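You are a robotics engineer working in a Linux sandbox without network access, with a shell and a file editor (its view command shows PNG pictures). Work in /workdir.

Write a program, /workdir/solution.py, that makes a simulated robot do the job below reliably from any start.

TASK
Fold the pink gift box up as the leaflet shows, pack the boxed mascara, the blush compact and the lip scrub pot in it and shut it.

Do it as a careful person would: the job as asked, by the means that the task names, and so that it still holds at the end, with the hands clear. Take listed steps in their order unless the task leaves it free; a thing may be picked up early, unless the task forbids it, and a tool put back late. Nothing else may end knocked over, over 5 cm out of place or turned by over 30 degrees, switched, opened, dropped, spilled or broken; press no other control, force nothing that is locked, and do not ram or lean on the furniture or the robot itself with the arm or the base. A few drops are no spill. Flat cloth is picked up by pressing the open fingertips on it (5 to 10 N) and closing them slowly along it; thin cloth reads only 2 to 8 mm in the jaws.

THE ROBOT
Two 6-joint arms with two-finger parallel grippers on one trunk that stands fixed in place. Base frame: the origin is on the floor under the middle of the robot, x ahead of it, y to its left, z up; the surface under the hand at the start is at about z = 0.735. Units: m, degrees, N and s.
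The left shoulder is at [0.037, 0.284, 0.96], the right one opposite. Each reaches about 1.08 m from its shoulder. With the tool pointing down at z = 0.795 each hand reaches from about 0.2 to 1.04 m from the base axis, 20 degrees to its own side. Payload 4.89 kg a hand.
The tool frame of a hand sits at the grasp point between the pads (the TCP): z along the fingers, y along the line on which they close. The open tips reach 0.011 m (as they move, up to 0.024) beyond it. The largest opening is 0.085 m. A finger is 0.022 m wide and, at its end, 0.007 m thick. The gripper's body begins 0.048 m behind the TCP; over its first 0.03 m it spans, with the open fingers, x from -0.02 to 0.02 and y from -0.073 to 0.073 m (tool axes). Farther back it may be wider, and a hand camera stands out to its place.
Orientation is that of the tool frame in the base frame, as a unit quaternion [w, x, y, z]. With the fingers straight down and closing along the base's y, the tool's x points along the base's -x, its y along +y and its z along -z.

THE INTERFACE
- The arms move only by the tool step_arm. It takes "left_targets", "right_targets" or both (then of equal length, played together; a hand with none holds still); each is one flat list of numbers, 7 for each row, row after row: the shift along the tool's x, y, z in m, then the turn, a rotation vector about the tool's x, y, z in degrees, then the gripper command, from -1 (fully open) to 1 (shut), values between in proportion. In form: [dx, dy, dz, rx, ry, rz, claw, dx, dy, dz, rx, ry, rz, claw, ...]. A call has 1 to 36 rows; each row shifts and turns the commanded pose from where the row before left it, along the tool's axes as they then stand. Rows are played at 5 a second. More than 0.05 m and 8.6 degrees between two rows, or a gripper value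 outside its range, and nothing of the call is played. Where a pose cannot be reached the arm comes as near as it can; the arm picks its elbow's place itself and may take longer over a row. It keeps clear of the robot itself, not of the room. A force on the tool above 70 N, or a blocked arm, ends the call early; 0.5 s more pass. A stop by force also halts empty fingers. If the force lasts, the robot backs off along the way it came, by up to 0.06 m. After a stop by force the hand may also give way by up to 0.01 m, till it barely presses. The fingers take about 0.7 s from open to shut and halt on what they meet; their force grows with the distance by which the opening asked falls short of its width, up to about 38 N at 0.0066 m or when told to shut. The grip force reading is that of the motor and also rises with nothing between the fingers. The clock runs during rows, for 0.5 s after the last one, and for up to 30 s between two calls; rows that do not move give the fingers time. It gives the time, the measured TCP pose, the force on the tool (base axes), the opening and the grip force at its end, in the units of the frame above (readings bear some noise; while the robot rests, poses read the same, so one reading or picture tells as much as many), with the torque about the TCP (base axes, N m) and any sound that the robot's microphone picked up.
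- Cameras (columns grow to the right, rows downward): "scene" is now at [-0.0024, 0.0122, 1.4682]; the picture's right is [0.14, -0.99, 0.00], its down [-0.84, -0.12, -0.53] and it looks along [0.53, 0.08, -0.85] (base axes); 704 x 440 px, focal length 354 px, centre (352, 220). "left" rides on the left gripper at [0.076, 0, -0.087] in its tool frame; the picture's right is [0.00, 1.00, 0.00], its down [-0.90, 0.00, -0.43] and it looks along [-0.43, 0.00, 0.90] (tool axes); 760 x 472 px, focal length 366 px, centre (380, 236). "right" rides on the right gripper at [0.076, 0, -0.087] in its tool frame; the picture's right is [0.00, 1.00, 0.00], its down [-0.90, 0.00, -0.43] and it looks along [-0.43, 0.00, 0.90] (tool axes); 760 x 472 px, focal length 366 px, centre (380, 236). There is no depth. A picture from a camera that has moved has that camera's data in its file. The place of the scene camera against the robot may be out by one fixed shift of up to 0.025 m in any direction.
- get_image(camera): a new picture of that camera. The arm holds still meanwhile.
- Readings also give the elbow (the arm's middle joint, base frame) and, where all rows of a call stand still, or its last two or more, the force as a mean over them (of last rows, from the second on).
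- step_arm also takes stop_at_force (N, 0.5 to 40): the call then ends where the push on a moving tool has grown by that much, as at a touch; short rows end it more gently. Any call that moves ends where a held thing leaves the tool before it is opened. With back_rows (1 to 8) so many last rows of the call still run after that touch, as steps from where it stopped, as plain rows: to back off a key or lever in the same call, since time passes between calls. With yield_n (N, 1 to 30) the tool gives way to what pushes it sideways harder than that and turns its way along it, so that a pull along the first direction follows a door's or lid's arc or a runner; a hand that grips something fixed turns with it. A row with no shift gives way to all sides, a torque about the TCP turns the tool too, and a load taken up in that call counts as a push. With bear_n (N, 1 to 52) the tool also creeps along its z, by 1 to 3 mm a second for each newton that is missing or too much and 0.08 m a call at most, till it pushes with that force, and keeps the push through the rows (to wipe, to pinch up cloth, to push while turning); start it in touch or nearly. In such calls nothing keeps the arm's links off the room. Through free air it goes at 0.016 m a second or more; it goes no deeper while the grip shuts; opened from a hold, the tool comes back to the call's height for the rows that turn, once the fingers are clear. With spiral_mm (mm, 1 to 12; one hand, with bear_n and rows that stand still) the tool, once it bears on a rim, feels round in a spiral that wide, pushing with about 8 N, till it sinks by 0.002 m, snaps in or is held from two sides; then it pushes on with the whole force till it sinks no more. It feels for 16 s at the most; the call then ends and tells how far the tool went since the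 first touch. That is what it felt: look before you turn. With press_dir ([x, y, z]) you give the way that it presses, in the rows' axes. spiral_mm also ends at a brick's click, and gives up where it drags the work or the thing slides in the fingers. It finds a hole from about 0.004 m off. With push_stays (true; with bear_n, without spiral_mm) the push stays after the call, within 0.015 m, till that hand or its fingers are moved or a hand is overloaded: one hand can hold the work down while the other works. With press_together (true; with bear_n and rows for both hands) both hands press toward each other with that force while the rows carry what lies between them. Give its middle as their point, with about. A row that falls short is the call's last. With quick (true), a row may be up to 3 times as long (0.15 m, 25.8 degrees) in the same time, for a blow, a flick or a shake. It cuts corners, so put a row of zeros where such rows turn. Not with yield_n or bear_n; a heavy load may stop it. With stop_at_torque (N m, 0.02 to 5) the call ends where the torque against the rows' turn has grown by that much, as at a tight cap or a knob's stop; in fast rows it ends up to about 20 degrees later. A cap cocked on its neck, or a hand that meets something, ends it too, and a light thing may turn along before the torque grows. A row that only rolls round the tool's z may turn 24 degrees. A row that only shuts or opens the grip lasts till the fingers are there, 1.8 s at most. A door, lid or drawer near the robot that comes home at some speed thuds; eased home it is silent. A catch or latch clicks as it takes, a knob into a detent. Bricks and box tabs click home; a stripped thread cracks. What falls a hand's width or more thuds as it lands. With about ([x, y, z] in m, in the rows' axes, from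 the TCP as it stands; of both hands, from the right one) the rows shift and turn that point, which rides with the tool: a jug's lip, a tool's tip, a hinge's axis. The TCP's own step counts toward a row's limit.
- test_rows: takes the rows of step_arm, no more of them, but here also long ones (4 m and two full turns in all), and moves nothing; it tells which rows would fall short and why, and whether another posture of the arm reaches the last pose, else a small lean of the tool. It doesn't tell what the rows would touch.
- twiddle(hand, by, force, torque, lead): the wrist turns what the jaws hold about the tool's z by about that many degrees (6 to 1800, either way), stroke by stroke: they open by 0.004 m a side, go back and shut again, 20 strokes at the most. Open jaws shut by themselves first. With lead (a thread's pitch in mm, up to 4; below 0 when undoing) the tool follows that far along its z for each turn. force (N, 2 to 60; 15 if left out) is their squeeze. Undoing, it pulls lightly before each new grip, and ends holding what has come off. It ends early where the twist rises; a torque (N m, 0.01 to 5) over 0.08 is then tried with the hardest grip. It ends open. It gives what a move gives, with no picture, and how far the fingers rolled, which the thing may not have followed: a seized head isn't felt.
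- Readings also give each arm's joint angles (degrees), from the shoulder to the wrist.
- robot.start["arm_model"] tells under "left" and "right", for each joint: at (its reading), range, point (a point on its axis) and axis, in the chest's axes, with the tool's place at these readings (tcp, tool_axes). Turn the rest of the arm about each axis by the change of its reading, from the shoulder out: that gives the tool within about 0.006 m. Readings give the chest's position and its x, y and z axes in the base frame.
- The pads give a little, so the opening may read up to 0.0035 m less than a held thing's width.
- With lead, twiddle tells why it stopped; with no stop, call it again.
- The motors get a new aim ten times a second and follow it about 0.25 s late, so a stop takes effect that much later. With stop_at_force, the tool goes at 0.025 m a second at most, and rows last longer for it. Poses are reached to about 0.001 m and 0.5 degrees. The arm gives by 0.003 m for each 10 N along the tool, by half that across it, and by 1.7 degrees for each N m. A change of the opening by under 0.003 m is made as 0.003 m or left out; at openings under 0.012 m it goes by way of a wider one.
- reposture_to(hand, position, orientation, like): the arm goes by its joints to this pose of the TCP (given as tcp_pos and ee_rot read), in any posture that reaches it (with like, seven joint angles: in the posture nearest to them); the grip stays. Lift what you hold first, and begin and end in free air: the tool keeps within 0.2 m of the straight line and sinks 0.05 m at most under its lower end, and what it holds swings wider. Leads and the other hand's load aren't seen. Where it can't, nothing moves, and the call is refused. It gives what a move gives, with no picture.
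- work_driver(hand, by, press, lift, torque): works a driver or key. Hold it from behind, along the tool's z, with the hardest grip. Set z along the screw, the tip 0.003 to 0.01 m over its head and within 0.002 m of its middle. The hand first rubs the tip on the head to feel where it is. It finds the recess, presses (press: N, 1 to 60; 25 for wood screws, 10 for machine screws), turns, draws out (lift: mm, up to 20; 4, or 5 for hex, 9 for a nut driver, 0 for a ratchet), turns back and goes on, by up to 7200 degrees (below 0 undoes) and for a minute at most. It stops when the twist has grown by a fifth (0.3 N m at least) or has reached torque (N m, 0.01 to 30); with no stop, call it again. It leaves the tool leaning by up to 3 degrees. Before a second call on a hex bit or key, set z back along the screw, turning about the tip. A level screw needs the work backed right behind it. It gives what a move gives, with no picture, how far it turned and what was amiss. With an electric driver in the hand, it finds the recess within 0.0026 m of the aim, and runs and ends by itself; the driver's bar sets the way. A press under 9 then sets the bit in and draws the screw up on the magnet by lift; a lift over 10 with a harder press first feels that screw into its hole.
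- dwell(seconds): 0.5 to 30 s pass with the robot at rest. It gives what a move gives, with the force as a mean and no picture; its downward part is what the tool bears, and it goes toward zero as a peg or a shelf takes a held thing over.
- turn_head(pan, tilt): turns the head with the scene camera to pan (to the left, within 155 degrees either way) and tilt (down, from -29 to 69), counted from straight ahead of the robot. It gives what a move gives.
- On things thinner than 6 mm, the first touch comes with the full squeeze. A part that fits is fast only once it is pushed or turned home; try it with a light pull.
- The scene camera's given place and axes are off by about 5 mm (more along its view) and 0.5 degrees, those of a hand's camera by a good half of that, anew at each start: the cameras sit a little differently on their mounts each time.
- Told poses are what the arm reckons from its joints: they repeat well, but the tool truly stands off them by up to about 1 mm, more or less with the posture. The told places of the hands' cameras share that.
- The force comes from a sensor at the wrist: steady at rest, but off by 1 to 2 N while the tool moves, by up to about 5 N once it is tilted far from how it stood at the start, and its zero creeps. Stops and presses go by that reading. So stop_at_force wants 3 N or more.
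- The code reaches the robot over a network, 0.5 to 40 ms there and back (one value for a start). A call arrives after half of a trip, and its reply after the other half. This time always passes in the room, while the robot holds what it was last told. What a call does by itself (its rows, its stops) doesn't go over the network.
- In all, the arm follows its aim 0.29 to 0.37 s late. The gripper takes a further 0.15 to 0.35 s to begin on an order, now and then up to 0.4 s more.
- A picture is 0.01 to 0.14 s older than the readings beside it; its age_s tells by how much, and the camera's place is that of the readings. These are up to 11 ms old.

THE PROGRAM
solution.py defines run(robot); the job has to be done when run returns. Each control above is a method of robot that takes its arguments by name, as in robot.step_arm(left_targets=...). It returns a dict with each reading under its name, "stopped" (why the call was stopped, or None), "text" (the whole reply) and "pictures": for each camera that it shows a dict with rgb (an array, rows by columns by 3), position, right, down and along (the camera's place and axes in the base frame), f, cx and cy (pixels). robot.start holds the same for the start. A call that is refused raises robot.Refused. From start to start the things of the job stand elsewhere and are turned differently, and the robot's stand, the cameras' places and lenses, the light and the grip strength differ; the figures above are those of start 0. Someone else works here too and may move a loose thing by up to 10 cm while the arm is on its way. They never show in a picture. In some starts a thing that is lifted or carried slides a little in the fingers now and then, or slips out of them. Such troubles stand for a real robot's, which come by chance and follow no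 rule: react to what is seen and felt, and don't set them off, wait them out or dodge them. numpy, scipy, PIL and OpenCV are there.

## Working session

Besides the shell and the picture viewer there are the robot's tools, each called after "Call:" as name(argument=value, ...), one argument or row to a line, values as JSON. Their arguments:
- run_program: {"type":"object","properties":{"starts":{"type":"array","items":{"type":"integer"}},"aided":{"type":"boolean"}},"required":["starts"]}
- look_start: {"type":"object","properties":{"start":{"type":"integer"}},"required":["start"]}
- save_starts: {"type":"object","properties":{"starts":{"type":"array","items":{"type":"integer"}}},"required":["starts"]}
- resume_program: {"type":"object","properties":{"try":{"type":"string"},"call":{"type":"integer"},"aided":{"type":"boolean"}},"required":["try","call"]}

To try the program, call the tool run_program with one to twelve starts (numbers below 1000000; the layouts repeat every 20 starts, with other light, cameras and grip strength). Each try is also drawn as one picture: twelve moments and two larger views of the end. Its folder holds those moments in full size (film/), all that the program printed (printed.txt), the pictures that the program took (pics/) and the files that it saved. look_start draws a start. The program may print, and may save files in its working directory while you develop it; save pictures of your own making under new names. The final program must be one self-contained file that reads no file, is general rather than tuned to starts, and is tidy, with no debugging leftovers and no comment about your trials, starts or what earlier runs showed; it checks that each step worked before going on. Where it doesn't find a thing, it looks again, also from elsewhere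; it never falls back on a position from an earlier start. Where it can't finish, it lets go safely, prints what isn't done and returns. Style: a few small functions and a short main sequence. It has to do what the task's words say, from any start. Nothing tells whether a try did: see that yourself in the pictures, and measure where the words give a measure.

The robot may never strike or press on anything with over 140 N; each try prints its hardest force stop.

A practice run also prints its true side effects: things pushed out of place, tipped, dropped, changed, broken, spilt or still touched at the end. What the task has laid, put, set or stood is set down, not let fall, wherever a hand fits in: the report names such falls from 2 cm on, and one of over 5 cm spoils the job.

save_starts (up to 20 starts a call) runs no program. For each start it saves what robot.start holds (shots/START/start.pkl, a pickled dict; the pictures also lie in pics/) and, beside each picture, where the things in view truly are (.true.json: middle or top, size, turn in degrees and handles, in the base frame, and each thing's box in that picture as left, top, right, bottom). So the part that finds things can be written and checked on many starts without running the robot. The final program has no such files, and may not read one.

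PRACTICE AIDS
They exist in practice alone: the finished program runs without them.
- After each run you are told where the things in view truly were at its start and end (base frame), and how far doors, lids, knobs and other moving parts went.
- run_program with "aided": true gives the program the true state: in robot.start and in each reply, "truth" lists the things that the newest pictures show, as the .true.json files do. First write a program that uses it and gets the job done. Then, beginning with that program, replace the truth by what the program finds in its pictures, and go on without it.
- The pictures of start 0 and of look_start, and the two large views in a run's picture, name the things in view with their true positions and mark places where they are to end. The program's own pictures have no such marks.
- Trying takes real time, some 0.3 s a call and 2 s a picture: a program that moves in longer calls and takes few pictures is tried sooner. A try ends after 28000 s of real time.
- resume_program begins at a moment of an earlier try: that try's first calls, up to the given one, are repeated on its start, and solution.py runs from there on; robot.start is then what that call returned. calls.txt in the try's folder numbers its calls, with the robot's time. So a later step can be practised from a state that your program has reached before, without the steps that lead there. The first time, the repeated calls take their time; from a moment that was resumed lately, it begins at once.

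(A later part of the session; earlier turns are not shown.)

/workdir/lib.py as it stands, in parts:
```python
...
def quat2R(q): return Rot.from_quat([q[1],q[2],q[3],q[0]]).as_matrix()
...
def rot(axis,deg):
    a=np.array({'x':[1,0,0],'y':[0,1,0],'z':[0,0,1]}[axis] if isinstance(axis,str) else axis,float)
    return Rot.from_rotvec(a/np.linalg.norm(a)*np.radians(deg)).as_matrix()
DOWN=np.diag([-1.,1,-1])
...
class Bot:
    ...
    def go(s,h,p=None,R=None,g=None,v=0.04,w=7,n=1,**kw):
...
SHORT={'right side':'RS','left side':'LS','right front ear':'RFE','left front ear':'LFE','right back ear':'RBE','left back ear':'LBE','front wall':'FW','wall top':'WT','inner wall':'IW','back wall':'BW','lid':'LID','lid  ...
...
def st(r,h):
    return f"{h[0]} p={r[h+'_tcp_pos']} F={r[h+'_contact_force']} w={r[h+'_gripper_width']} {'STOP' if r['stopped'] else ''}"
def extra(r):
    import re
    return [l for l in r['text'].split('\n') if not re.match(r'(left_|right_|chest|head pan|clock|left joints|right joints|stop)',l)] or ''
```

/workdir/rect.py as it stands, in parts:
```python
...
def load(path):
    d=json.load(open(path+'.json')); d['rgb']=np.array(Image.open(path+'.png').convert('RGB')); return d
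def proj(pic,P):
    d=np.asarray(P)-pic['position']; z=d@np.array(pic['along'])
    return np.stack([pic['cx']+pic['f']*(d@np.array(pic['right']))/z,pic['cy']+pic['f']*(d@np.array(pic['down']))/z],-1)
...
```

```bash
cd /workdir; cat >> lib.py <<'E'
def truth(r):
    d={}
    for t in r.get('truth',[]):
        n=t['name'].replace('pink gift box ','')
        if n in SHORT: d[SHORT[n]]=t['now']
        else: d[n]=t
    return d
E
cat > solution.py <<'E'
import sys; sys.path.insert(0,'/workdir')
from lib import *
def run(robot):
    b=Bot(robot)
    T={t['name']:t for t in robot.start['truth']}
    B=T['pink gift box']; c=np.array(B['centre']); c[2]=0.735; Rz=rot('z',B['yaw'])
    def tip(h,q,R,**kw):
        return b.go(h,c+Rz@np.array(q)-R[:,2]*0.0235,R,**kw)
    def pr(tag,r):
        t=truth(r); print(tag,'tip',(Rz.T@(np.array(r['left_tcp_pos'])+b.R['left'][:,2]*0.0235-c)*1000).round(1),'F',(Rz.T@r['left_contact_force']).round(1),'LS',t.get('LS'),t['pink gift box']['centre'],t['pink gift box']['yaw'],extra(r))
    Rr=Rz@rot('x',30)@DOWN
    Rl=Rz@DOWN
    tip('left',[-0.15,0,0.15],Rl,g=1)
    tip('right',[0.03,-0.02,0.15],Rr,g=1)
    r=tip('right',[0.03,-0.02,0.012],Rr)
    r=robot.step_arm(right_targets=[0,0,0,0,0,0,1]*8,bear_n=15,push_stays=True,press_dir=list(Rr.T@[0,0,-1]))
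    r=tip('left',[-0.15,0,0.004],Rl)
    robot.get_image(camera='left')
    r=tip('left',[-0.150,0,0.0008],Rl); pr('down',r)
    for x in np.arange(-0.1455,-0.1425,0.0005):
        r=tip('left',[x,0,0.0008],Rl); pr(round(x,4),r)
    x0=x
    for a in [2,4,7,10,15,20,30,45,60,75,90]:
        r=tip('left',[x0+0.0495*(1-np.cos(np.radians(a))),0,0.0008+0.0495*np.sin(np.radians(a))*(1 if a<25 else 0.7)],Rl,v=0.004); pr(a,r)
        if a in (10,45,90): robot.get_image(camera='right')
    r=tip('left',[-0.15,0,0.03],Rl,v=0.01); pr('rel',r)
    for i in range(3):
        r=robot.dwell(seconds=3); pr('rel',r)
    robot.get_image(camera='right')
E
```

```text
(no output)
```

Call:
run_program(
  starts=[19],
  aided=true,
)

```text
start 19: the program ran to its end; ended at 40 s after 33 calls; force stops 0; side effects: gift is still touched; picture: runs/005_start19/film.png
truly, at the start (base frame, m): pink gift box middle [0.432, 0.113, 0.736], turned 10.0 degrees; boxed mascara middle [0.445, -0.16, 0.749], turned 102.0 degrees; pink gift box inside top [0.431, 0.114, 0.738], turned 10.0 degrees; blush compact middle [0.522, -0.163, 0.748], turned 85.0 degrees; lip scrub pot middle [0.593, -0.129, 0.749], turned 106.0 degrees; gift box leaflet middle [0.724, 0.186, 0.868], turned -92.0 degrees; pink gift box right back ear middle [0.522, 0.221, 0.736], turned to 0.0 degrees (shut 90.0, open 0.0); pink gift box right side middle [0.539, 0.132, 0.736], turned to -0.0 degrees (shut 90.0, open 0.0); pink gift box back wall middle [0.415, 0.202, 0.736], turned to -0.0 degrees (shut 90.0, open 0.0); pink gift box right lid wing middle [0.496, 0.308, 0.736], turned to 0.0 degrees (shut 90.0, open 0.0); spares tray middle [0.523, -0.151, 0.743], turned 97.0 degrees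; pink gift box lid middle [0.4, 0.287, 0.736], turned to -0.0 degrees (shut 90.0, open 0.0); pink gift box right front ear middle [0.555, 0.041, 0.736], turned to -0.0 degrees (shut 90.0, open 0.0); pink gift box front wall middle [0.448, 0.023, 0.736], turned to -0.0 degrees (shut 90.0, open 0.0); pink gift box wall top middle [0.453, -0.005, 0.736], turned to -0.0 degrees (shut 90.0, open 0.0); pink gift box inner wall middle [0.458, -0.032, 0.736], turned to 0.0 degrees (shut 90.0, open 0.0)
truly, at the end (base frame, m): pink gift box middle [0.432, 0.113, 0.736], turned 10.0 degrees; boxed mascara middle [0.445, -0.16, 0.749], turned 102.0 degrees; pink gift box inside top [0.432, 0.115, 0.738], turned 10.0 degrees; pink gift box left side middle [0.325, 0.094, 0.737], turned to 1.3 degrees (shut 90.0, open 0.0); pink gift box front wall middle [0.449, 0.023, 0.736], turned to 0.0 degrees (shut 90.0, open 0.0); pink gift box right side middle [0.539, 0.133, 0.737], turned to 0.0 degrees (shut 90.0, open 0.0); pink gift box wall top middle [0.454, -0.004, 0.737], turned to -0.0 degrees (shut 90.0, open 0.0); pink gift box left back ear middle [0.309, 0.183, 0.737], turned to 0.0 degrees (shut 90.0, open 0.0); pink gift box left front ear middle [0.342, 0.003, 0.737], turned to -0.0 degrees (shut 90.0, open 0.0); pink gift box inner wall middle [0.459, -0.031, 0.737], turned to -0.0 degrees (shut 90.0, open 0.0); pink gift box back wall middle [0.416, 0.203, 0.736], turned to 0.0 degrees (shut 90.0, open 0.0); pink gift box right back ear middle [0.523, 0.222, 0.737], turned to 0.0 degrees (shut 90.0, open 0.0); pink gift box left lid wing middle [0.304, 0.273, 0.737], turned to -0.0 degrees (shut 90.0, open 0.0); pink gift box lid middle [0.401, 0.287, 0.736], turned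 to -0.0 degrees (shut 90.0, open 0.0); pink gift box right lid wing middle [0.496, 0.308, 0.736], turned to 0.0 degrees (shut 90.0, open 0.0); spares tray middle [0.523, -0.151, 0.743], turned 97.0 degrees
truly, parts that move: pink gift box right back ear turns from 90 (shut) to 0 (open) degrees: 0 at the start, 0 to 0 on the way, 0 at the end; pink gift box right side turns from 90 (shut) to 0 (open) degrees: -0 at the start, -0 to -0 on the way, 0 at the end; pink gift box back wall turns from 90 (shut) to 0 (open) degrees: -0 at the start, -0 to -0 on the way, 0 at the end; pink gift box right lid wing turns from 90 (shut) to 0 (open) degrees: 0 at the start, 0 to 0 on the way, 0 at the end; pink gift box lid turns from 90 (shut) to 0 (open) degrees: -0 at the start, -0 to -0 on the way, -0 at the end; pink gift box right front ear turns from 90 (shut) to 0 (open) degrees: -0 at the start, -0 to -0 on the way, 0 at the end; pink gift box front wall turns from 90 (shut) to 0 (open) degrees: -0 at the start, -0 to -0 on the way, 0 at the end; pink gift box wall top turns from 90 (shut) to 0 (open) degrees: -0 at the start, -0 to -0 on the way, -0 at the end
down tip [-150.2    0.2    0.8] F [-0.5 -0.4  0. ] LS 0.0 [0.432, 0.113, 0.736] 10.0 
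-0.1455 tip [-146.2    0.8    1.4] F [-0.6  0.2  0.4] LS 0.0 [0.432, 0.113, 0.736] 10.0 
-0.145 tip [-145.3    0.4    0.4] F [-0.3  0.2  0. ] LS 0.0 [0.432, 0.113, 0.736] 10.0 
-0.1445 tip [-144.5    0.4    0.5] F [-0.3  0.1 -0.1] LS 0.0 [0.432, 0.113, 0.736] 10.0 
-0.144 tip [-144.6    0.4    0.5] F [-0.5 -0.1 -0.2] LS 0.0 [0.432, 0.113, 0.736] 10.0 
-0.1435 tip [-144.1    0.2    0.6] F [-0.8 -0.2 -0.4] LS 0.0 [0.432, 0.113, 0.736] 10.0 
-0.143 tip [-144.1    0.2    0.6] F [-2.8  0.2 -0.4] LS -0.0 [0.432, 0.113, 0.736] 10.0 
-0.1425 tip [-144.     0.2    0.6] F [-2.7  0.4 -0.5] LS 0.0 [0.432, 0.113, 0.736] 10.0 
2 tip [-143.9    0.4    2.5] F [-3.3 -0.5 -1.3] LS 2.3 [0.432, 0.113, 0.736] 10.0 
4 tip [-143.8    0.2    4.6] F [-3.5 -0.4 -0.2] LS 1.9 [0.432, 0.113, 0.736] 10.0 
7 tip [-142.4   -0.1    6.8] F [ 0.6  0.3 -1. ] LS 1.3 [0.432, 0.113, 0.736] 10.0 
10 tip [-141.8   -0.1    9.2] F [ 0.4  0.2 -0.6] LS 1.3 [0.432, 0.113, 0.736] 10.0 
15 tip [-141.1    0.8   13.5] F [-0.1 -0.7 -0.2] LS 1.3 [0.432, 0.113, 0.736] 10.0 
20 tip [-139.5    0.4   17.7] F [ 0.3 -0.5 -1. ] LS 1.3 [0.432, 0.113, 0.736] 10.0 
30 tip [-136.     0.8   18. ] F [-0.6 -0.6 -0.6] LS 1.3 [0.432, 0.113, 0.736] 10.0 
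45 tip [-128.4    0.7   25.6] F [-0.1 -0.3 -0.7] LS 1.3 [0.432, 0.113, 0.736] 10.0 
60 tip [-118.3   -0.2   31.1] F [-0.2 -0.1 -0.8] LS 1.3 [0.432, 0.113, 0.736] 10.0 
75 tip [-106.4    0.5   34.8] F [-0.4 -0.1 -0.3] LS 1.3 [0.432, 0.113, 0.736] 10.0 
90 tip [-93.4   0.4  35.1] F [-0.4 -0.2 -0.3] LS 1.3 [0.432, 0.113, 0.736] 10.0 
rel tip [-150.2    0.4   30.7] F [ 0.7 -0.2 -0.3] LS 1.3 [0.432, 0.113, 0.736] 10.0 
rel tip [-150.1    0.5   30.6] F [ 0.7 -0.2 -0.4] LS 1.3 [0.432, 0.113, 0.736] 10.0 
rel tip [-150.1    0.5   30.6] F [ 0.8 -0.3 -0.4] LS 1.3 [0.432, 0.113, 0.736] 10.0 
rel tip [-150.1    0.5   30.7] F [ 0.5 -0.3 -0.4] LS 1.3 [0.432, 0.113, 0.736] 10.0
```

```bash
cd /workdir; cat > solution.py <<'E'
import sys; sys.path.insert(0,'/workdir')
from lib import *
def run(robot):
    b=Bot(robot)
    T={t['name']:t for t in robot.start['truth']}
    B=T['pink gift box']; c=np.array(B['centre']); c[2]=0.735; Rz=rot('z',B['yaw'])
    off=np.array([0,0,0.0235])
    def tip(h,q,R,**kw):
        return b.go(h,c+Rz@np.array(q)-R@(off if h=='left' else [0,0,0.0235]),R,**kw)
    def pr(tag,r):
        t=truth(r); print(tag,'tip',(Rz.T@(np.array(r['left_tcp_pos'])+b.R['left']@off-c)*1000).round(1),'F',(Rz.T@r['left_contact_force']).round(1),'LS',t.get('LS'),extra(r))
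    Rr=Rz@rot('x',25)@rot('y',20)@DOWN
    Rl=Rz@rot('y',-8)@rot('z',-90)@DOWN
    print(Rz.T@Rl)
    off=np.array([0,-0.0425,0.0105])
    tip('left',[-0.15,0,0.15],Rl,g=-1)
    tip('right',[0.05,-0.04,0.15],Rr,g=1)
    r=tip('right',[0.05,-0.04,0.014],Rr)
    r=robot.step_arm(right_targets=[0,0,0,0,0,0,1]*8,bear_n=15,push_stays=True,press_dir=list(Rr.T@[0,0,-1]))
    r=tip('left',[-0.14,0,0.005],Rl)
    robot.get_image(camera='left')
    r=tip('left',[-0.14,0,-0.003],Rl,v=0.0005,stop_at_force=3); pr('touch',r)
    z0=(np.array(r['left_tcp_pos'])+Rl@off-c)[2]+0.0005
    r=tip('left',[-0.14,0,z0],Rl); pr('down',r)
    for x in np.arange(-0.1345,-0.129,0.0005):
        r=tip('left',[x,0,z0],Rl); pr(round(x,4),r)
        if (Rz.T@r['left_contact_force'])[0]<-3: break
    x0=x
    for a in [4,8,12,16,20,30,45,60]:
        r=tip('left',[x0+0.0495*(1-np.cos(np.radians(a))),0,z0+0.0495*np.sin(np.radians(a))*(1 if a<25 else 0.8)],Rl,v=0.004); pr(a,r)
        if a in (12,45): robot.get_image(camera='right')
        if a in (12,20,30,45,60):
            pass
    r=tip('left',[-0.15,0,0.04],Rl,v=0.01); pr('rel',r)
    for i in range(2):
        r=robot.dwell(seconds=3); pr('rel',r)
    robot.get_image(camera='right')
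E
```

```text
(no output)
```

Call:
run_program(
  starts=[19],
  aided=true,
)

```text
start 19: the program ran to its end; ended at 39 s after 32 calls; force stops 0; side effects: gift is still touched; picture: runs/006_start19/film.png
truly, at the start (base frame, m): pink gift box middle [0.432, 0.113, 0.736], turned 10.0 degrees; boxed mascara middle [0.445, -0.16, 0.749], turned 102.0 degrees; pink gift box inside top [0.431, 0.114, 0.738], turned 10.0 degrees; blush compact middle [0.522, -0.163, 0.748], turned 85.0 degrees; lip scrub pot middle [0.593, -0.129, 0.749], turned 106.0 degrees; gift box leaflet middle [0.724, 0.186, 0.868], turned -92.0 degrees; pink gift box right back ear middle [0.522, 0.221, 0.736], turned to 0.0 degrees (shut 90.0, open 0.0); pink gift box right side middle [0.539, 0.132, 0.736], turned to -0.0 degrees (shut 90.0, open 0.0); pink gift box back wall middle [0.415, 0.202, 0.736], turned to -0.0 degrees (shut 90.0, open 0.0); pink gift box right lid wing middle [0.496, 0.308, 0.736], turned to 0.0 degrees (shut 90.0, open 0.0); spares tray middle [0.523, -0.151, 0.743], turned 97.0 degrees; pink gift box lid middle [0.4, 0.287, 0.736], turned to -0.0 degrees (shut 90.0, open 0.0); pink gift box right front ear middle [0.555, 0.041, 0.736], turned to -0.0 degrees (shut 90.0, open 0.0); pink gift box front wall middle [0.448, 0.023, 0.736], turned to -0.0 degrees (shut 90.0, open 0.0); pink gift box wall top middle [0.453, -0.005, 0.736], turned to -0.0 degrees (shut 90.0, open 0.0); pink gift box inner wall middle [0.458, -0.032, 0.736], turned to 0.0 degrees (shut 90.0, open 0.0)
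truly, at the end (base frame, m): pink gift box middle [0.432, 0.113, 0.736], turned 10.0 degrees; boxed mascara middle [0.445, -0.16, 0.749], turned 102.0 degrees; pink gift box inside top [0.432, 0.115, 0.738], turned 10.0 degrees; blush compact middle [0.522, -0.163, 0.748], turned 85.0 degrees; lip scrub pot middle [0.593, -0.129, 0.749], turned 106.0 degrees; pink gift box left side middle [0.325, 0.093, 0.736], turned to -0.0 degrees (shut 90.0, open 0.0); pink gift box right front ear middle [0.556, 0.042, 0.736], turned to 0.0 degrees (shut 90.0, open 0.0); pink gift box right side middle [0.539, 0.133, 0.736], turned to 0.0 degrees (shut 90.0, open 0.0); pink gift box front wall middle [0.449, 0.023, 0.736], turned to 0.0 degrees (shut 90.0, open 0.0); pink gift box wall top middle [0.454, -0.004, 0.737], turned to -0.0 degrees (shut 90.0, open 0.0); pink gift box left back ear middle [0.309, 0.183, 0.737], turned to 0.0 degrees (shut 90.0, open 0.0); pink gift box left front ear middle [0.342, 0.003, 0.737], turned to 0.0 degrees (shut 90.0, open 0.0); pink gift box inner wall middle [0.459, -0.031, 0.737], turned to -0.0 degrees (shut 90.0, open 0.0); pink gift box back wall middle [0.416, 0.203, 0.736], turned to 0.0 degrees (shut 90.0, open 0.0); pink gift box right back ear middle [0.523, 0.222, 0.736], turned to 0.0 degrees (shut 90.0, open 0.0); pink gift box left lid wing middle [0.304, 0.273, 0.737], turned to -0.0 degrees (shut 90.0, open 0.0)
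truly, parts that move: pink gift box right back ear turns from 90 (shut) to 0 (open) degrees: 0 at the start, 0 to 0 on the way, 0 at the end; pink gift box right side turns from 90 (shut) to 0 (open) degrees: -0 at the start, -0 to -0 on the way, 0 at the end; pink gift box back wall turns from 90 (shut) to 0 (open) degrees: -0 at the start, -0 to -0 on the way, 0 at the end; pink gift box right lid wing turns from 90 (shut) to 0 (open) degrees: 0 at the start, 0 to 0 on the way, 0 at the end; pink gift box lid turns from 90 (shut) to 0 (open) degrees: -0 at the start, -0 to -0 on the way, -0 at the end; pink gift box right front ear turns from 90 (shut) to 0 (open) degrees: -0 at the start, -0 to -0 on the way, 0 at the end; pink gift box front wall turns from 90 (shut) to 0 (open) degrees: -0 at the start, -0 to -0 on the way, 0 at the end; pink gift box wall top turns from 90 (shut) to 0 (open) degrees: -0 at the start, -0 to -0 on the way, -0 at the end
[[-0.      0.9903  0.1392]
 [ 1.      0.     -0.    ]
 [-0.      0.1392 -0.9903]]
  ! in row 11 (left hand): the force on the tool changed by as much as was asked; the commanded 
touch tip [-141.6    0.     0.3] F [0.1 0.2 0.8] LS -0.0 
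down tip [-139.5    0.9    0.7] F [-0.2 -0.4  0. ] LS -0.0 
-0.1345 tip [-133.9    0.3    1. ] F [-0.4 -0.   0.3] LS -0.0 
-0.134 tip [-133.3   -0.     1.3] F [0.3 0.1 0. ] LS -0.0 
-0.1335 tip [-133.2   -0.     1.2] F [ 0.   0.1 -0.1] LS -0.0 
-0.133 tip [-132.4    0.8    1.3] F [-0.9 -0.5  0.4] LS 0.0 
-0.1325 tip [-132.3    0.8    1.3] F [-0.8 -0.4  0.2] LS 0.0 
-0.132 tip [-131.6    0.7    1.7] F [-1.1  0.1  1.7] LS -0.0 
-0.1315 tip [-131.4    0.5    2.3] F [-2.   0.4  4.1] LS -0.0 
-0.131 tip [-131.3    0.5    2.3] F [-1.7  0.5  3.7] LS -0.0 
-0.1305 tip [-130.9    0.8    2.5] F [-3.   0.3  4.6] LS -0.0 
-0.13 tip [-130.8    0.7    2.3] F [-4.1  0.7  6.2] LS -0.0 
4 tip [-129.     0.5    4.2] F [-0.3 -0.  -0.2] LS -0.0 
8 tip [-129.2    0.3    7.7] F [-0.   0.3 -0.5] LS -0.0 
12 tip [-128.3    0.1   11.1] F [ 0.2  0.2 -1.2] LS -0.0 
16 tip [-127.4    1.    13.7] F [-0.1  0.3 -1. ] LS -0.0 
20 tip [-125.9    0.1   17.6] F [ 0.5  0.1 -0.9] LS -0.0 
30 tip [-122.9   -0.    20.2] F [-0.5 -0.5 -0.7] LS -0.0 
45 tip [-115.2    0.    28.5] F [-0.2 -0.4 -0.5] LS -0.0 
60 tip [-104.6    0.3   34.9] F [-0.6  0.6  0.3] LS -0.0 
rel tip [-148.8    0.9   39.5] F [ 1.2 -0.6 -0.1] LS -0.0 
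rel tip [-148.8    0.8   39.6] F [ 1.1 -1.   0. ] LS -0.0 
rel tip [-148.8    0.8   39.6] F [ 1.4 -0.7 -0.2] LS -0.0
```

```bash
cd /workdir; cat > solution.py <<'E'
import sys; sys.path.insert(0,'/workdir')
from lib import *
def run(robot):
    b=Bot(robot)
    # right camera looks horizontally along +y at left fingers
    Rr=rot('x',90-25.5)@rot('z',-90)@DOWN
    print(Rr, Rr@[-0.43,0,0.9])
    P=np.array([0.45,0.12,1.0])
    b.go('left',P+[0,0.1,0],DOWN,g=1)
    b.go('right',[0.45,-0.2,0.95],Rr,g=-1)
    cam=P+[0,-0.17,-0.0]
    b.go('right',cam-Rr@[0.076,0,-0.087]); 
    out=[]
    for yaw,g in [(0,1),(-90,1),(-90,0),(-90,-1)]:
        r=b.go('left',P,rot('z',yaw)@DOWN,g=g,n=8); print(st(r,'left'),st(r,'right'),extra(r))
        r=robot.get_image(camera='right'); out.append((b.last['left_tcp_pos'],b.last['left_ee_rot'],r['pictures']['right']))
    pickle.dump(out,open('/workdir/grip.pkl','wb'))
E
```

```text
(no output)
```

Call:
run_program(
  starts=[19],
)

```text
start 19: the program ran to its end; ended at 19 s after 11 calls; force stops 0; side effects: none; picture: runs/007_start19/film.png
truly, at the start (base frame, m): pink gift box middle [0.432, 0.113, 0.736], turned 10.0 degrees; boxed mascara middle [0.445, -0.16, 0.749], turned 102.0 degrees; pink gift box inside top [0.431, 0.114, 0.738], turned 10.0 degrees; blush compact middle [0.522, -0.163, 0.748], turned 85.0 degrees; lip scrub pot middle [0.593, -0.129, 0.749], turned 106.0 degrees; gift box leaflet middle [0.724, 0.186, 0.868], turned -92.0 degrees; pink gift box right back ear middle [0.522, 0.221, 0.736], turned to 0.0 degrees (shut 90.0, open 0.0); pink gift box right side middle [0.539, 0.132, 0.736], turned to -0.0 degrees (shut 90.0, open 0.0); pink gift box back wall middle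 [0.415, 0.202, 0.736], turned to -0.0 degrees (shut 90.0, open 0.0); pink gift box right lid wing middle [0.496, 0.308, 0.736], turned to 0.0 degrees (shut 90.0, open 0.0); spares tray middle [0.523, -0.151, 0.743], turned 97.0 degrees; pink gift box lid middle [0.4, 0.287, 0.736], turned to -0.0 degrees (shut 90.0, open 0.0); pink gift box right front ear middle [0.555, 0.041, 0.736], turned to -0.0 degrees (shut 90.0, open 0.0); pink gift box front wall middle [0.448, 0.023, 0.736], turned to -0.0 degrees (shut 90.0, open 0.0); pink gift box wall top middle [0.453, -0.005, 0.736], turned to -0.0 degrees (shut 90.0, open 0.0); pink gift box inner wall middle [0.458, -0.032, 0.736], turned to 0.0 degrees (shut 90.0, open 0.0)
truly, at the end (base frame, m): pink gift box middle [0.432, 0.113, 0.736], turned 10.0 degrees; boxed mascara middle [0.445, -0.16, 0.749], turned 102.0 degrees; pink gift box inside top [0.431, 0.114, 0.738], turned 10.0 degrees; blush compact middle [0.522, -0.163, 0.748], turned 85.0 degrees; lip scrub pot middle [0.593, -0.129, 0.749], turned 106.0 degrees; pink gift box wall top middle [0.453, -0.005, 0.736], turned to -0.0 degrees (shut 90.0, open 0.0); pink gift box front wall middle [0.448, 0.023, 0.736], turned to -0.0 degrees (shut 90.0, open 0.0); pink gift box inner wall middle [0.458, -0.032, 0.736], turned to 0.0 degrees (shut 90.0, open 0.0); pink gift box left front ear middle [0.342, 0.002, 0.736], turned to -0.0 degrees (shut 90.0, open 0.0); pink gift box right front ear middle [0.555, 0.041, 0.736], turned to -0.0 degrees (shut 90.0, open 0.0); pink gift box left side middle [0.325, 0.093, 0.736], turned to -0.0 degrees (shut 90.0, open 0.0); spares tray middle [0.523, -0.151, 0.743], turned 97.0 degrees; pink gift box right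 side middle [0.539, 0.132, 0.736], turned to -0.0 degrees (shut 90.0, open 0.0); pink gift box back wall middle [0.415, 0.202, 0.736], turned to -0.0 degrees (shut 90.0, open 0.0); pink gift box left back ear middle [0.309, 0.182, 0.736], turned to 0.0 degrees (shut 90.0, open 0.0); pink gift box right back ear middle [0.522, 0.221, 0.736], turned to 0.0 degrees (shut 90.0, open 0.0)
truly, parts that move: pink gift box right back ear turns from 90 (shut) to 0 (open) degrees: 0 at the start, 0 to 0 on the way, 0 at the end; pink gift box right side turns from 90 (shut) to 0 (open) degrees: -0 at the start, -0 to -0 on the way, -0 at the end; pink gift box back wall turns from 90 (shut) to 0 (open) degrees: -0 at the start, -0 to -0 on the way, -0 at the end; pink gift box right lid wing turns from 90 (shut) to 0 (open) degrees: 0 at the start, 0 to 0 on the way, 0 at the end; pink gift box lid turns from 90 (shut) to 0 (open) degrees: -0 at the start, -0 to -0 on the way, -0 at the end; pink gift box right front ear turns from 90 (shut) to 0 (open) degrees: -0 at the start, -0 to -0 on the way, -0 at the end; pink gift box front wall turns from 90 (shut) to 0 (open) degrees: -0 at the start, -0 to -0 on the way, -0 at the end; pink gift box wall top turns from 90 (shut) to 0 (open) degrees: -0 at the start, -0 to -0 on the way, -0 at the end
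[[-0.      1.      0.    ]
 [ 0.4305  0.      0.9026]
 [ 0.9026  0.     -0.4305]] [ 0.      0.6272 -0.7756]
l p=[0.4493, 0.1204, 0.9999] F=[-0.3, 0.3, -0.5] w=0.0  r p=[0.45, -0.004, 0.8938] F=[2.2, 1.3, -1.4] w=0.0851  
l p=[0.4498, 0.1203, 1.0003] F=[0.0, 0.1, -0.4] w=0.0  r p=[0.45, -0.004, 0.8938] F=[2.1, 1.2, -1.5] w=0.0851  
l p=[0.4496, 0.1204, 0.9992] F=[0.5, -0.2, -0.2] w=0.0429  r p=[0.45, -0.004, 0.8938] F=[2.0, 1.2, -1.5] w=0.0851  
l p=[0.4496, 0.1204, 0.9992] F=[0.3, -0.5, -0.2] w=0.0851  r p=[0.45, -0.004, 0.8938] F=[1.9, 1.1, -1.6] w=0.0851
```

```bash
cd /workdir; cat > solution.py <<'E'
import sys; sys.path.insert(0,'/workdir')
from lib import *
def run(robot):
    b=Bot(robot)
    Rr=rot('x',90-25.5)@rot('z',90)@DOWN
    print(Rr, Rr@[-0.43,0,0.9])
    P=np.array([0.45,0.12,0.95])
    b.go('left',P+[0,0.1,0],DOWN,g=1)
    b.go('right',[0.45,-0.2,1.02],Rr,g=-1)
    out=[]
    for yaw,g,d in [(0,1,0.17),(-90,1,0.17),(-90,0,0.17),(-90,-1,0.17),(0,1,0.3),(-90,1,0.3)]:
        cam=P+[0,-d,0.02 if d<0.2 else 0.07]
        b.go('right',cam-Rr@[0.076,0,-0.087]); 
        Rl=rot('z',yaw+90)@DOWN
        r=b.go('left',P,Rl,g=g,n=8); print(st(r,'left'),st(r,'right'),extra(r))
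        r=robot.get_image(camera='right'); out.append((b.last['left_tcp_pos'],b.last['left_ee_rot'],r['pictures']['right']))
    pickle.dump(out,open('/workdir/grip.pkl','wb'))
E
cat > gripview.py <<'E'
from lib import *; from rect import *
out=pickle.load(open('grip.pkl','rb'))
ims=[]
for k,(p,q,pic) in enumerate(out):
    R=quat2R(q); p=np.array(p)
    side=k in (0,4)
    res=0.0002 if k<4 else 0.0004
    U,Z=np.meshgrid(np.arange(-350,350)*res,np.arange(-420,0)*res+0.03)
    a=np.array(pic['along'])
    u=0 if abs(R[:,1]@a)>0.7 else 1
    P=np.zeros(U.shape+(3,)); P[...,u]=U; P[...,2]=Z; P[...,1-u]=-np.sign(R[:,1-u]@a)*(0.011 if u==1 else 0.007)
    uv=proj(pic,P@R.T+p).astype(np.float32)-0.5
    im=cv2.remap(pic['rgb'],uv[...,0],uv[...,1],cv2.INTER_CUBIC)
    im=(255*(im/255.)**0.5).astype(np.uint8)
    for i in range(0,700,50):
        for j in range(20,420,50): cv2.circle(im,(i,j),1,(255,0,0),-1)
    cv2.circle(im,(350,420-int(0.03/res)),3,(0,255,0),-1)
    ims.append(im)
Image.fromarray(np.vstack([np.hstack(ims[i:i+2]) for i in (0,2,4)])).save('v/a.png')
E
```

```text
(no output)
```

Call:
run_program(
  starts=[19],
  aided=true,
)

```text
start 19: the program ran to its end; ended at 31 s after 20 calls; force stops 0; side effects: none; picture: runs/008_start19/film.png
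truly, at the start (base frame, m): pink gift box middle [0.432, 0.113, 0.736], turned 10.0 degrees; boxed mascara middle [0.445, -0.16, 0.749], turned 102.0 degrees; pink gift box inside top [0.431, 0.114, 0.738], turned 10.0 degrees; blush compact middle [0.522, -0.163, 0.748], turned 85.0 degrees; lip scrub pot middle [0.593, -0.129, 0.749], turned 106.0 degrees; gift box leaflet middle [0.724, 0.186, 0.868], turned -92.0 degrees; pink gift box right back ear middle [0.522, 0.221, 0.736], turned to 0.0 degrees (shut 90.0, open 0.0); pink gift box right side middle [0.539, 0.132, 0.736], turned to -0.0 degrees (shut 90.0, open 0.0); pink gift box back wall middle [0.415, 0.202, 0.736], turned to -0.0 degrees (shut 90.0, open 0.0); pink gift box right lid wing middle [0.496, 0.308, 0.736], turned to 0.0 degrees (shut 90.0, open 0.0); spares tray middle [0.523, -0.151, 0.743], turned 97.0 degrees; pink gift box lid middle [0.4, 0.287, 0.736], turned to -0.0 degrees (shut 90.0, open 0.0); pink gift box right front ear middle [0.555, 0.041, 0.736], turned to -0.0 degrees (shut 90.0, open 0.0); pink gift box front wall middle [0.448, 0.023, 0.736], turned to -0.0 degrees (shut 90.0, open 0.0); pink gift box wall top middle [0.453, -0.005, 0.736], turned to -0.0 degrees (shut 90.0, open 0.0); pink gift box inner wall middle [0.458, -0.032, 0.736], turned to 0.0 degrees (shut 90.0, open 0.0)
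truly, at the end (base frame, m): pink gift box middle [0.432, 0.113, 0.736], turned 10.0 degrees; boxed mascara middle [0.445, -0.16, 0.749], turned 102.0 degrees; pink gift box inside top [0.431, 0.114, 0.738], turned 10.0 degrees; blush compact middle [0.522, -0.163, 0.748], turned 85.0 degrees; lip scrub pot middle [0.593, -0.129, 0.749], turned 106.0 degrees; pink gift box back wall middle [0.415, 0.202, 0.736], turned to -0.0 degrees (shut 90.0, open 0.0); pink gift box right side middle [0.539, 0.132, 0.736], turned to -0.0 degrees (shut 90.0, open 0.0); pink gift box front wall middle [0.448, 0.023, 0.736], turned to -0.0 degrees (shut 90.0, open 0.0); pink gift box right back ear middle [0.522, 0.221, 0.736], turned to 0.0 degrees (shut 90.0, open 0.0); pink gift box wall top middle [0.453, -0.005, 0.736], turned to -0.0 degrees (shut 90.0, open 0.0); pink gift box left side middle [0.325, 0.093, 0.736], turned to -0.0 degrees (shut 90.0, open 0.0); pink gift box right front ear middle [0.555, 0.041, 0.736], turned to -0.0 degrees (shut 90.0, open 0.0); pink gift box inner wall middle [0.458, -0.032, 0.736], turned to 0.0 degrees (shut 90.0, open 0.0); pink gift box left back ear middle [0.309, 0.182, 0.736], turned to 0.0 degrees (shut 90.0, open 0.0); pink gift box left front ear middle [0.342, 0.002, 0.736], turned to -0.0 degrees (shut 90.0, open 0.0); pink gift box lid middle [0.4, 0.287, 0.736], turned to -0.0 degrees (shut 90.0, open 0.0)
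truly, parts that move: pink gift box right back ear turns from 90 (shut) to 0 (open) degrees: 0 at the start, 0 to 0 on the way, 0 at the end; pink gift box right side turns from 90 (shut) to 0 (open) degrees: -0 at the start, -0 to -0 on the way, -0 at the end; pink gift box back wall turns from 90 (shut) to 0 (open) degrees: -0 at the start, -0 to -0 on the way, -0 at the end; pink gift box right lid wing turns from 90 (shut) to 0 (open) degrees: 0 at the start, 0 to 0 on the way, 0 at the end; pink gift box lid turns from 90 (shut) to 0 (open) degrees: -0 at the start, -0 to -0 on the way, -0 at the end; pink gift box right front ear turns from 90 (shut) to 0 (open) degrees: -0 at the start, -0 to -0 on the way, -0 at the end; pink gift box front wall turns from 90 (shut) to 0 (open) degrees: -0 at the start, -0 to -0 on the way, -0 at the end; pink gift box wall top turns from 90 (shut) to 0 (open) degrees: -0 at the start, -0 to -0 on the way, -0 at the end
[[-0.     -1.      0.    ]
 [-0.4305  0.      0.9026]
 [-0.9026  0.     -0.4305]] [0.     0.9974 0.0007]
l p=[0.4498, 0.12, 0.9495] F=[0.1, 0.4, 0.0] w=0.0  r p=[0.4498, 0.0613, 1.0006] F=[1.8, 1.4, -1.7] w=0.0851  
l p=[0.4497, 0.12, 0.9497] F=[-0.1, -0.1, 0.1] w=0.0  r p=[0.4497, 0.0612, 1.0006] F=[1.5, 1.3, -2.2] w=0.0851  
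l p=[0.4497, 0.12, 0.9497] F=[-0.1, 0.0, -0.1] w=0.0429  r p=[0.4497, 0.0612, 1.0006] F=[1.6, 1.2, -2.1] w=0.0851  
l p=[0.4497, 0.12, 0.9497] F=[-0.1, -0.1, -0.2] w=0.0851  r p=[0.4497, 0.0612, 1.0006] F=[1.6, 1.1, -2.1] w=0.0851  
l p=[0.45, 0.1198, 0.9496] F=[0.4, -0.5, -0.7] w=0.0  r p=[0.4501, -0.0691, 1.0507] F=[1.9, 2.2, -2.0] w=0.0851  
l p=[0.45, 0.1207, 0.9496] F=[0.1, -0.2, -0.8] w=0.0  r p=[0.45, -0.069, 1.0507] F=[2.0, 2.2, -2.0] w=0.0851
```

```bash
cd /workdir; python3 gripview.py
```

```text
(no output)
```

View /workdir/v/a.png

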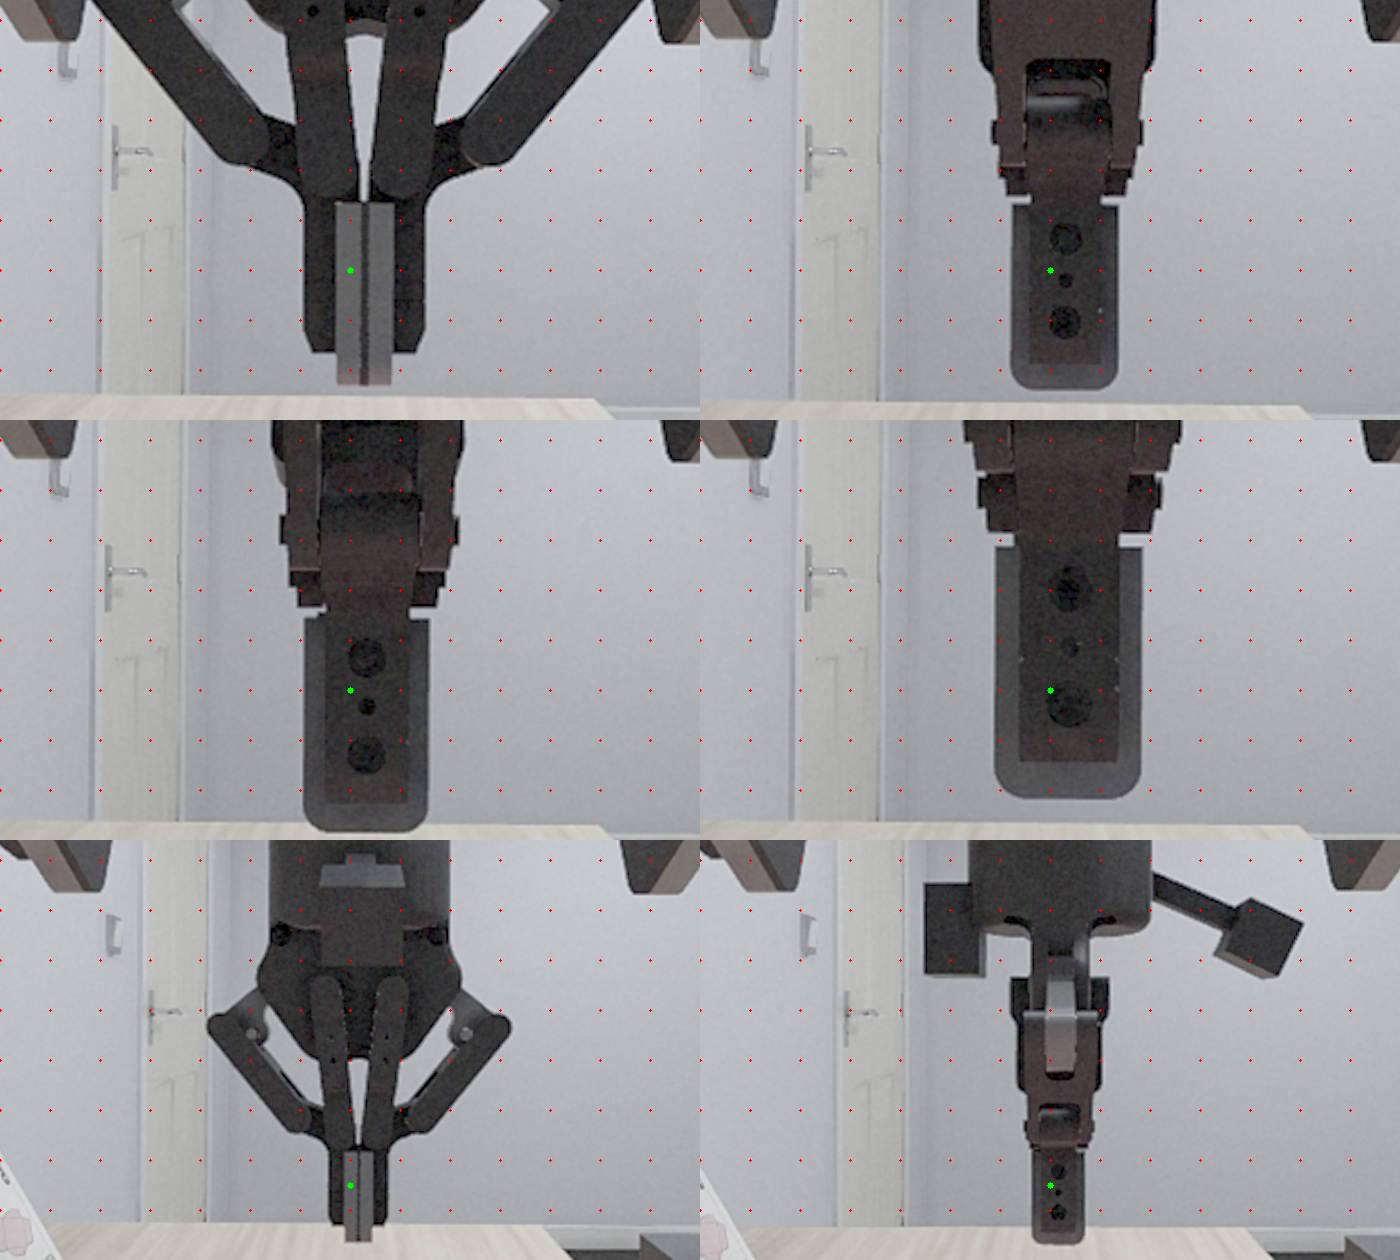

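```bash
cd /workdir
cat > solution.py <<'E'
import sys; sys.path.insert(0,'/workdir')
from lib import *
def run(robot):
    b=Bot(robot)
    T={t['name']:t for t in robot.start['truth']}
    B=T['pink gift box']; c=np.array(B['centre']); c[2]=0.735; Rz=rot('z',B['yaw'])
    off=np.array([0,0,0.0235])
    def tip(h,q,R,**kw):
        return b.go(h,c+Rz@np.array(q)-R@(off if h=='left' else [0,0,0.0235]),R,**kw)
    def now(r): return Rz.T@(np.array(r['left_tcp_pos'])+b.R['left']@off-c)
    def pr(tag,r):
        t=truth(r); print(tag,(now(r)*1000).round(1),'F',(Rz.T@r['left_contact_force']).round(1),'LS',t.get('LS'),extra(r))
    Rr=Rz@rot('x',25)@rot('y',20)@DOWN
    tip('left',[-0.15,0,0.15],Rz@DOWN,g=1)
    tip('right',[0.05,-0.04,0.15],Rr,g=1)
    r=tip('right',[0.05,-0.04,0.014],Rr)
    r=robot.step_arm(right_targets=[0,0,0,0,0,0,1]*8,bear_n=20,push_stays=True,press_dir=list(Rr.T@[0,0,-1]))
    robot.get_image(camera='left')
    for name,Rl,g,o,F in [('inner',Rz@rot('z',-90)@DOWN,-1,[0,-0.0425,0.0102],5),('back',Rz@rot('z',-90)@DOWN,1,[0,0.0065,0.0235],5),('side',Rz@DOWN,1,[-0.011,0,0.0235],5)]:
        print(name); off=np.array(o)
        tip('left',[-0.14,0,0.03],Rl,g=g,n=6)
        if name=='inner':
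            Rl=Rz@rot('y',-3)@rot('z',-90)@DOWN
        r=tip('left',[-0.138,0,0.003],Rl)
        r=tip('left',[-0.138,0,-0.003],Rl,v=0.0005,stop_at_force=3); pr('touch',r)
        z0=now(r)[2]-0.0003
        r=tip('left',[-0.135,0,z0],Rl,v=0.001); pr('near',r)
        d=list(Rl.T@Rz@[1,0,0])
        r=robot.step_arm(left_targets=[0,0,0,0,0,0,g]*3,bear_n=F,press_dir=d,push_stays=True); pr('bear',r)
        for k in range(3):
            up=list(Rl.T@[0,0,0.002])
            r=robot.step_arm(left_targets=(up+[0,0,0,g])*2,bear_n=F,press_dir=d,push_stays=True); pr('up',r)
            if truth(r)['LS']<2: break
        b.p['left']=np.array(r['left_tcp_pos'])
        r=tip('left',[-0.145,0,0.02],Rl); pr('rel',r)
        off=np.array([0,0,0.0235])
        tip('left',[-0.12,0,0.03],Rl,g=1,n=6)
        tip('left',[-0.12,0,0.006],Rz@DOWN,v=0.01)
        r=tip('left',[-0.12,0,-0.003],Rz@DOWN,v=0.0005,stop_at_force=4); pr('flat',r)
        r=tip('left',[-0.12,0,0.03],Rz@DOWN); pr('rel',r)
E
```

```text
(no output)
```

Call:
run_program(
  starts=[19],
  aided=true,
)

```text
start 19: the program ran to its end; ended at 65 s after 41 calls; force stops 0; side effects: gift is still touched; picture: runs/009_start19/film.png
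truly, at the start (base frame, m): pink gift box middle [0.432, 0.113, 0.736], turned 10.0 degrees; boxed mascara middle [0.445, -0.16, 0.749], turned 102.0 degrees; pink gift box inside top [0.431, 0.114, 0.738], turned 10.0 degrees; blush compact middle [0.522, -0.163, 0.748], turned 85.0 degrees; lip scrub pot middle [0.593, -0.129, 0.749], turned 106.0 degrees; gift box leaflet middle [0.724, 0.186, 0.868], turned -92.0 degrees; pink gift box right back ear middle [0.522, 0.221, 0.736], turned to 0.0 degrees (shut 90.0, open 0.0); pink gift box right side middle [0.539, 0.132, 0.736], turned to -0.0 degrees (shut 90.0, open 0.0); pink gift box back wall middle [0.415, 0.202, 0.736], turned to -0.0 degrees (shut 90.0, open 0.0); pink gift box right lid wing middle [0.496, 0.308, 0.736], turned to 0.0 degrees (shut 90.0, open 0.0); spares tray middle [0.523, -0.151, 0.743], turned 97.0 degrees; pink gift box lid middle [0.4, 0.287, 0.736], turned to -0.0 degrees (shut 90.0, open 0.0); pink gift box right front ear middle [0.555, 0.041, 0.736], turned to -0.0 degrees (shut 90.0, open 0.0); pink gift box front wall middle [0.448, 0.023, 0.736], turned to -0.0 degrees (shut 90.0, open 0.0); pink gift box wall top middle [0.453, -0.005, 0.736], turned to -0.0 degrees (shut 90.0, open 0.0); pink gift box inner wall middle [0.458, -0.032, 0.736], turned to 0.0 degrees (shut 90.0, open 0.0)
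truly, at the end (base frame, m): pink gift box middle [0.433, 0.114, 0.736], turned 10.0 degrees; boxed mascara middle [0.445, -0.16, 0.749], turned 102.0 degrees; pink gift box inside top [0.433, 0.115, 0.738], turned 10.0 degrees; blush compact middle [0.522, -0.163, 0.748], turned 85.0 degrees; lip scrub pot middle [0.593, -0.129, 0.749], turned 106.0 degrees; pink gift box left side middle [0.327, 0.094, 0.736], turned to -0.0 degrees (shut 90.0, open 0.0); pink gift box right front ear middle [0.557, 0.042, 0.736], turned to 0.0 degrees (shut 90.0, open 0.0); pink gift box right side middle [0.54, 0.133, 0.736], turned to 0.0 degrees (shut 90.0, open 0.0); pink gift box front wall middle [0.45, 0.024, 0.737], turned to 0.0 degrees (shut 90.0, open 0.0); pink gift box wall top middle [0.454, -0.004, 0.737], turned to -0.0 degrees (shut 90.0, open 0.0); pink gift box left back ear middle [0.311, 0.184, 0.737], turned to 0.0 degrees (shut 90.0, open 0.0); pink gift box left front ear middle [0.343, 0.003, 0.737], turned to 0.0 degrees (shut 90.0, open 0.0); pink gift box inner wall middle [0.459, -0.031, 0.737], turned to -0.0 degrees (shut 90.0, open 0.0); pink gift box right back ear middle [0.524, 0.222, 0.736], turned to 0.0 degrees (shut 90.0, open 0.0); pink gift box back wall middle [0.417, 0.203, 0.736], turned to 0.0 degrees (shut 90.0, open 0.0); pink gift box left lid wing middle [0.306, 0.274, 0.737], turned to -0.0 degrees (shut 90.0, open 0.0)
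truly, parts that move: pink gift box right back ear turns from 90 (shut) to 0 (open) degrees: 0 at the start, 0 to 0 on the way, 0 at the end; pink gift box right side turns from 90 (shut) to 0 (open) degrees: -0 at the start, -0 to -0 on the way, 0 at the end; pink gift box back wall turns from 90 (shut) to 0 (open) degrees: -0 at the start, -0 to -0 on the way, 0 at the end; pink gift box right lid wing turns from 90 (shut) to 0 (open) degrees: 0 at the start, 0 to 0 on the way, 0 at the end; pink gift box lid turns from 90 (shut) to 0 (open) degrees: -0 at the start, -0 to -0 on the way, -0 at the end; pink gift box right front ear turns from 90 (shut) to 0 (open) degrees: -0 at the start, -0 to -0 on the way, 0 at the end; pink gift box front wall turns from 90 (shut) to 0 (open) degrees: -0 at the start, -0 to -0 on the way, 0 at the end; pink gift box wall top turns from 90 (shut) to 0 (open) degrees: -0 at the start, -0 to -0 on the way, -0 at the end
inner
  ! in row 8 (left hand): the force on the tool changed by as much as was asked; the commanded p
touch [-138.5    0.4    0.7] F [ 0.6 -0.3 -0.4] LS -0.0 
near [-134.4   -0.3    0.7] F [-0.  -0.1 -0.6] LS -0.0 
bear [-132.1    0.6    0.6] F [-4.8  0.4  1. ] LS -0.0 
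up [-131.9    0.7    3.1] F [-3.8  0.2 -1.8] LS 2.8 
up [-131.2    0.6    7.6] F [-3.   0.4 -2.3] LS 7.7 
up [-129.4    0.5   11.9] F [ 0.4 -0.3 -0.8] LS -0.0 
rel [-145.3    0.    19.3] F [ 0.3 -0.6  0.1] LS -0.0 
  ! in row 13 (left hand): the force on the tool changed by as much as was asked; the commanded 
flat [-119.7   -0.7    3. ] F [ 0.4 -0.5  0.1] LS -0.0 
rel [-120.2    0.2   30.3] F [ 0.2  0.2 -0.2] LS -0.0 
back
  ! in row 9 (left hand): the force on the tool changed by as much as was asked; the commanded p
touch [-138.6    0.1   -0.1] F [0.2 0.1 2.2] LS -0.0 
near [-134.9    0.4    0.1] F [-0.8  0.   3. ] LS -0.0 
bear [-132.5   -0.1    0. ] F [-1.4  0.1  2.7] LS -0.0 
up [-130.9   -0.5    3.5] F [ 0.2 -0.4 -0.8] LS -0.0 
rel [-144.9    0.7   19.8] F [ 0.4 -0.3 -0.6] LS -0.0 
  ! in row 10 (left hand): the force on the tool changed by as much as was asked; the commanded 
flat [-119.6    0.7    3. ] F [0.3 0.  0. ] LS -0.0 
rel [-120.     0.1   29.8] F [ 0.3 -0.2 -0.9] LS -0.0 
side
  ! in row 8 (left hand): the force on the tool changed by as much as was asked; the commanded p
touch [-137.6   -0.    -0.1] F [ 0.4 -0.5  0.4] LS -0.0 
near [-134.7   -0.4    0.1] F [-0.2 -0.5  2.5] LS -0.0 
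bear [-131.5    0.2    0. ] F [-2.   0.2  3.1] LS -0.0 
up [-131.2    0.4    2.5] F [-5.1 -0.1 -1.1] LS 3.0 
up [-129.    -0.1    7.6] F [-0.6  0.5 -0.5] LS 0.6 
rel [-146.     0.2   20. ] F [ 1.   0.  -0.6] LS 0.6 
  ! in row 10 (left hand): the force on the tool changed by as much as was asked; the commanded 
flat [-121.7    0.3    3.1] F [-0.8 -0.1  0.2] LS -0.0 
rel [-119.2   -0.3   30. ] F [-0.   0.3  0.3] LS -0.0
```

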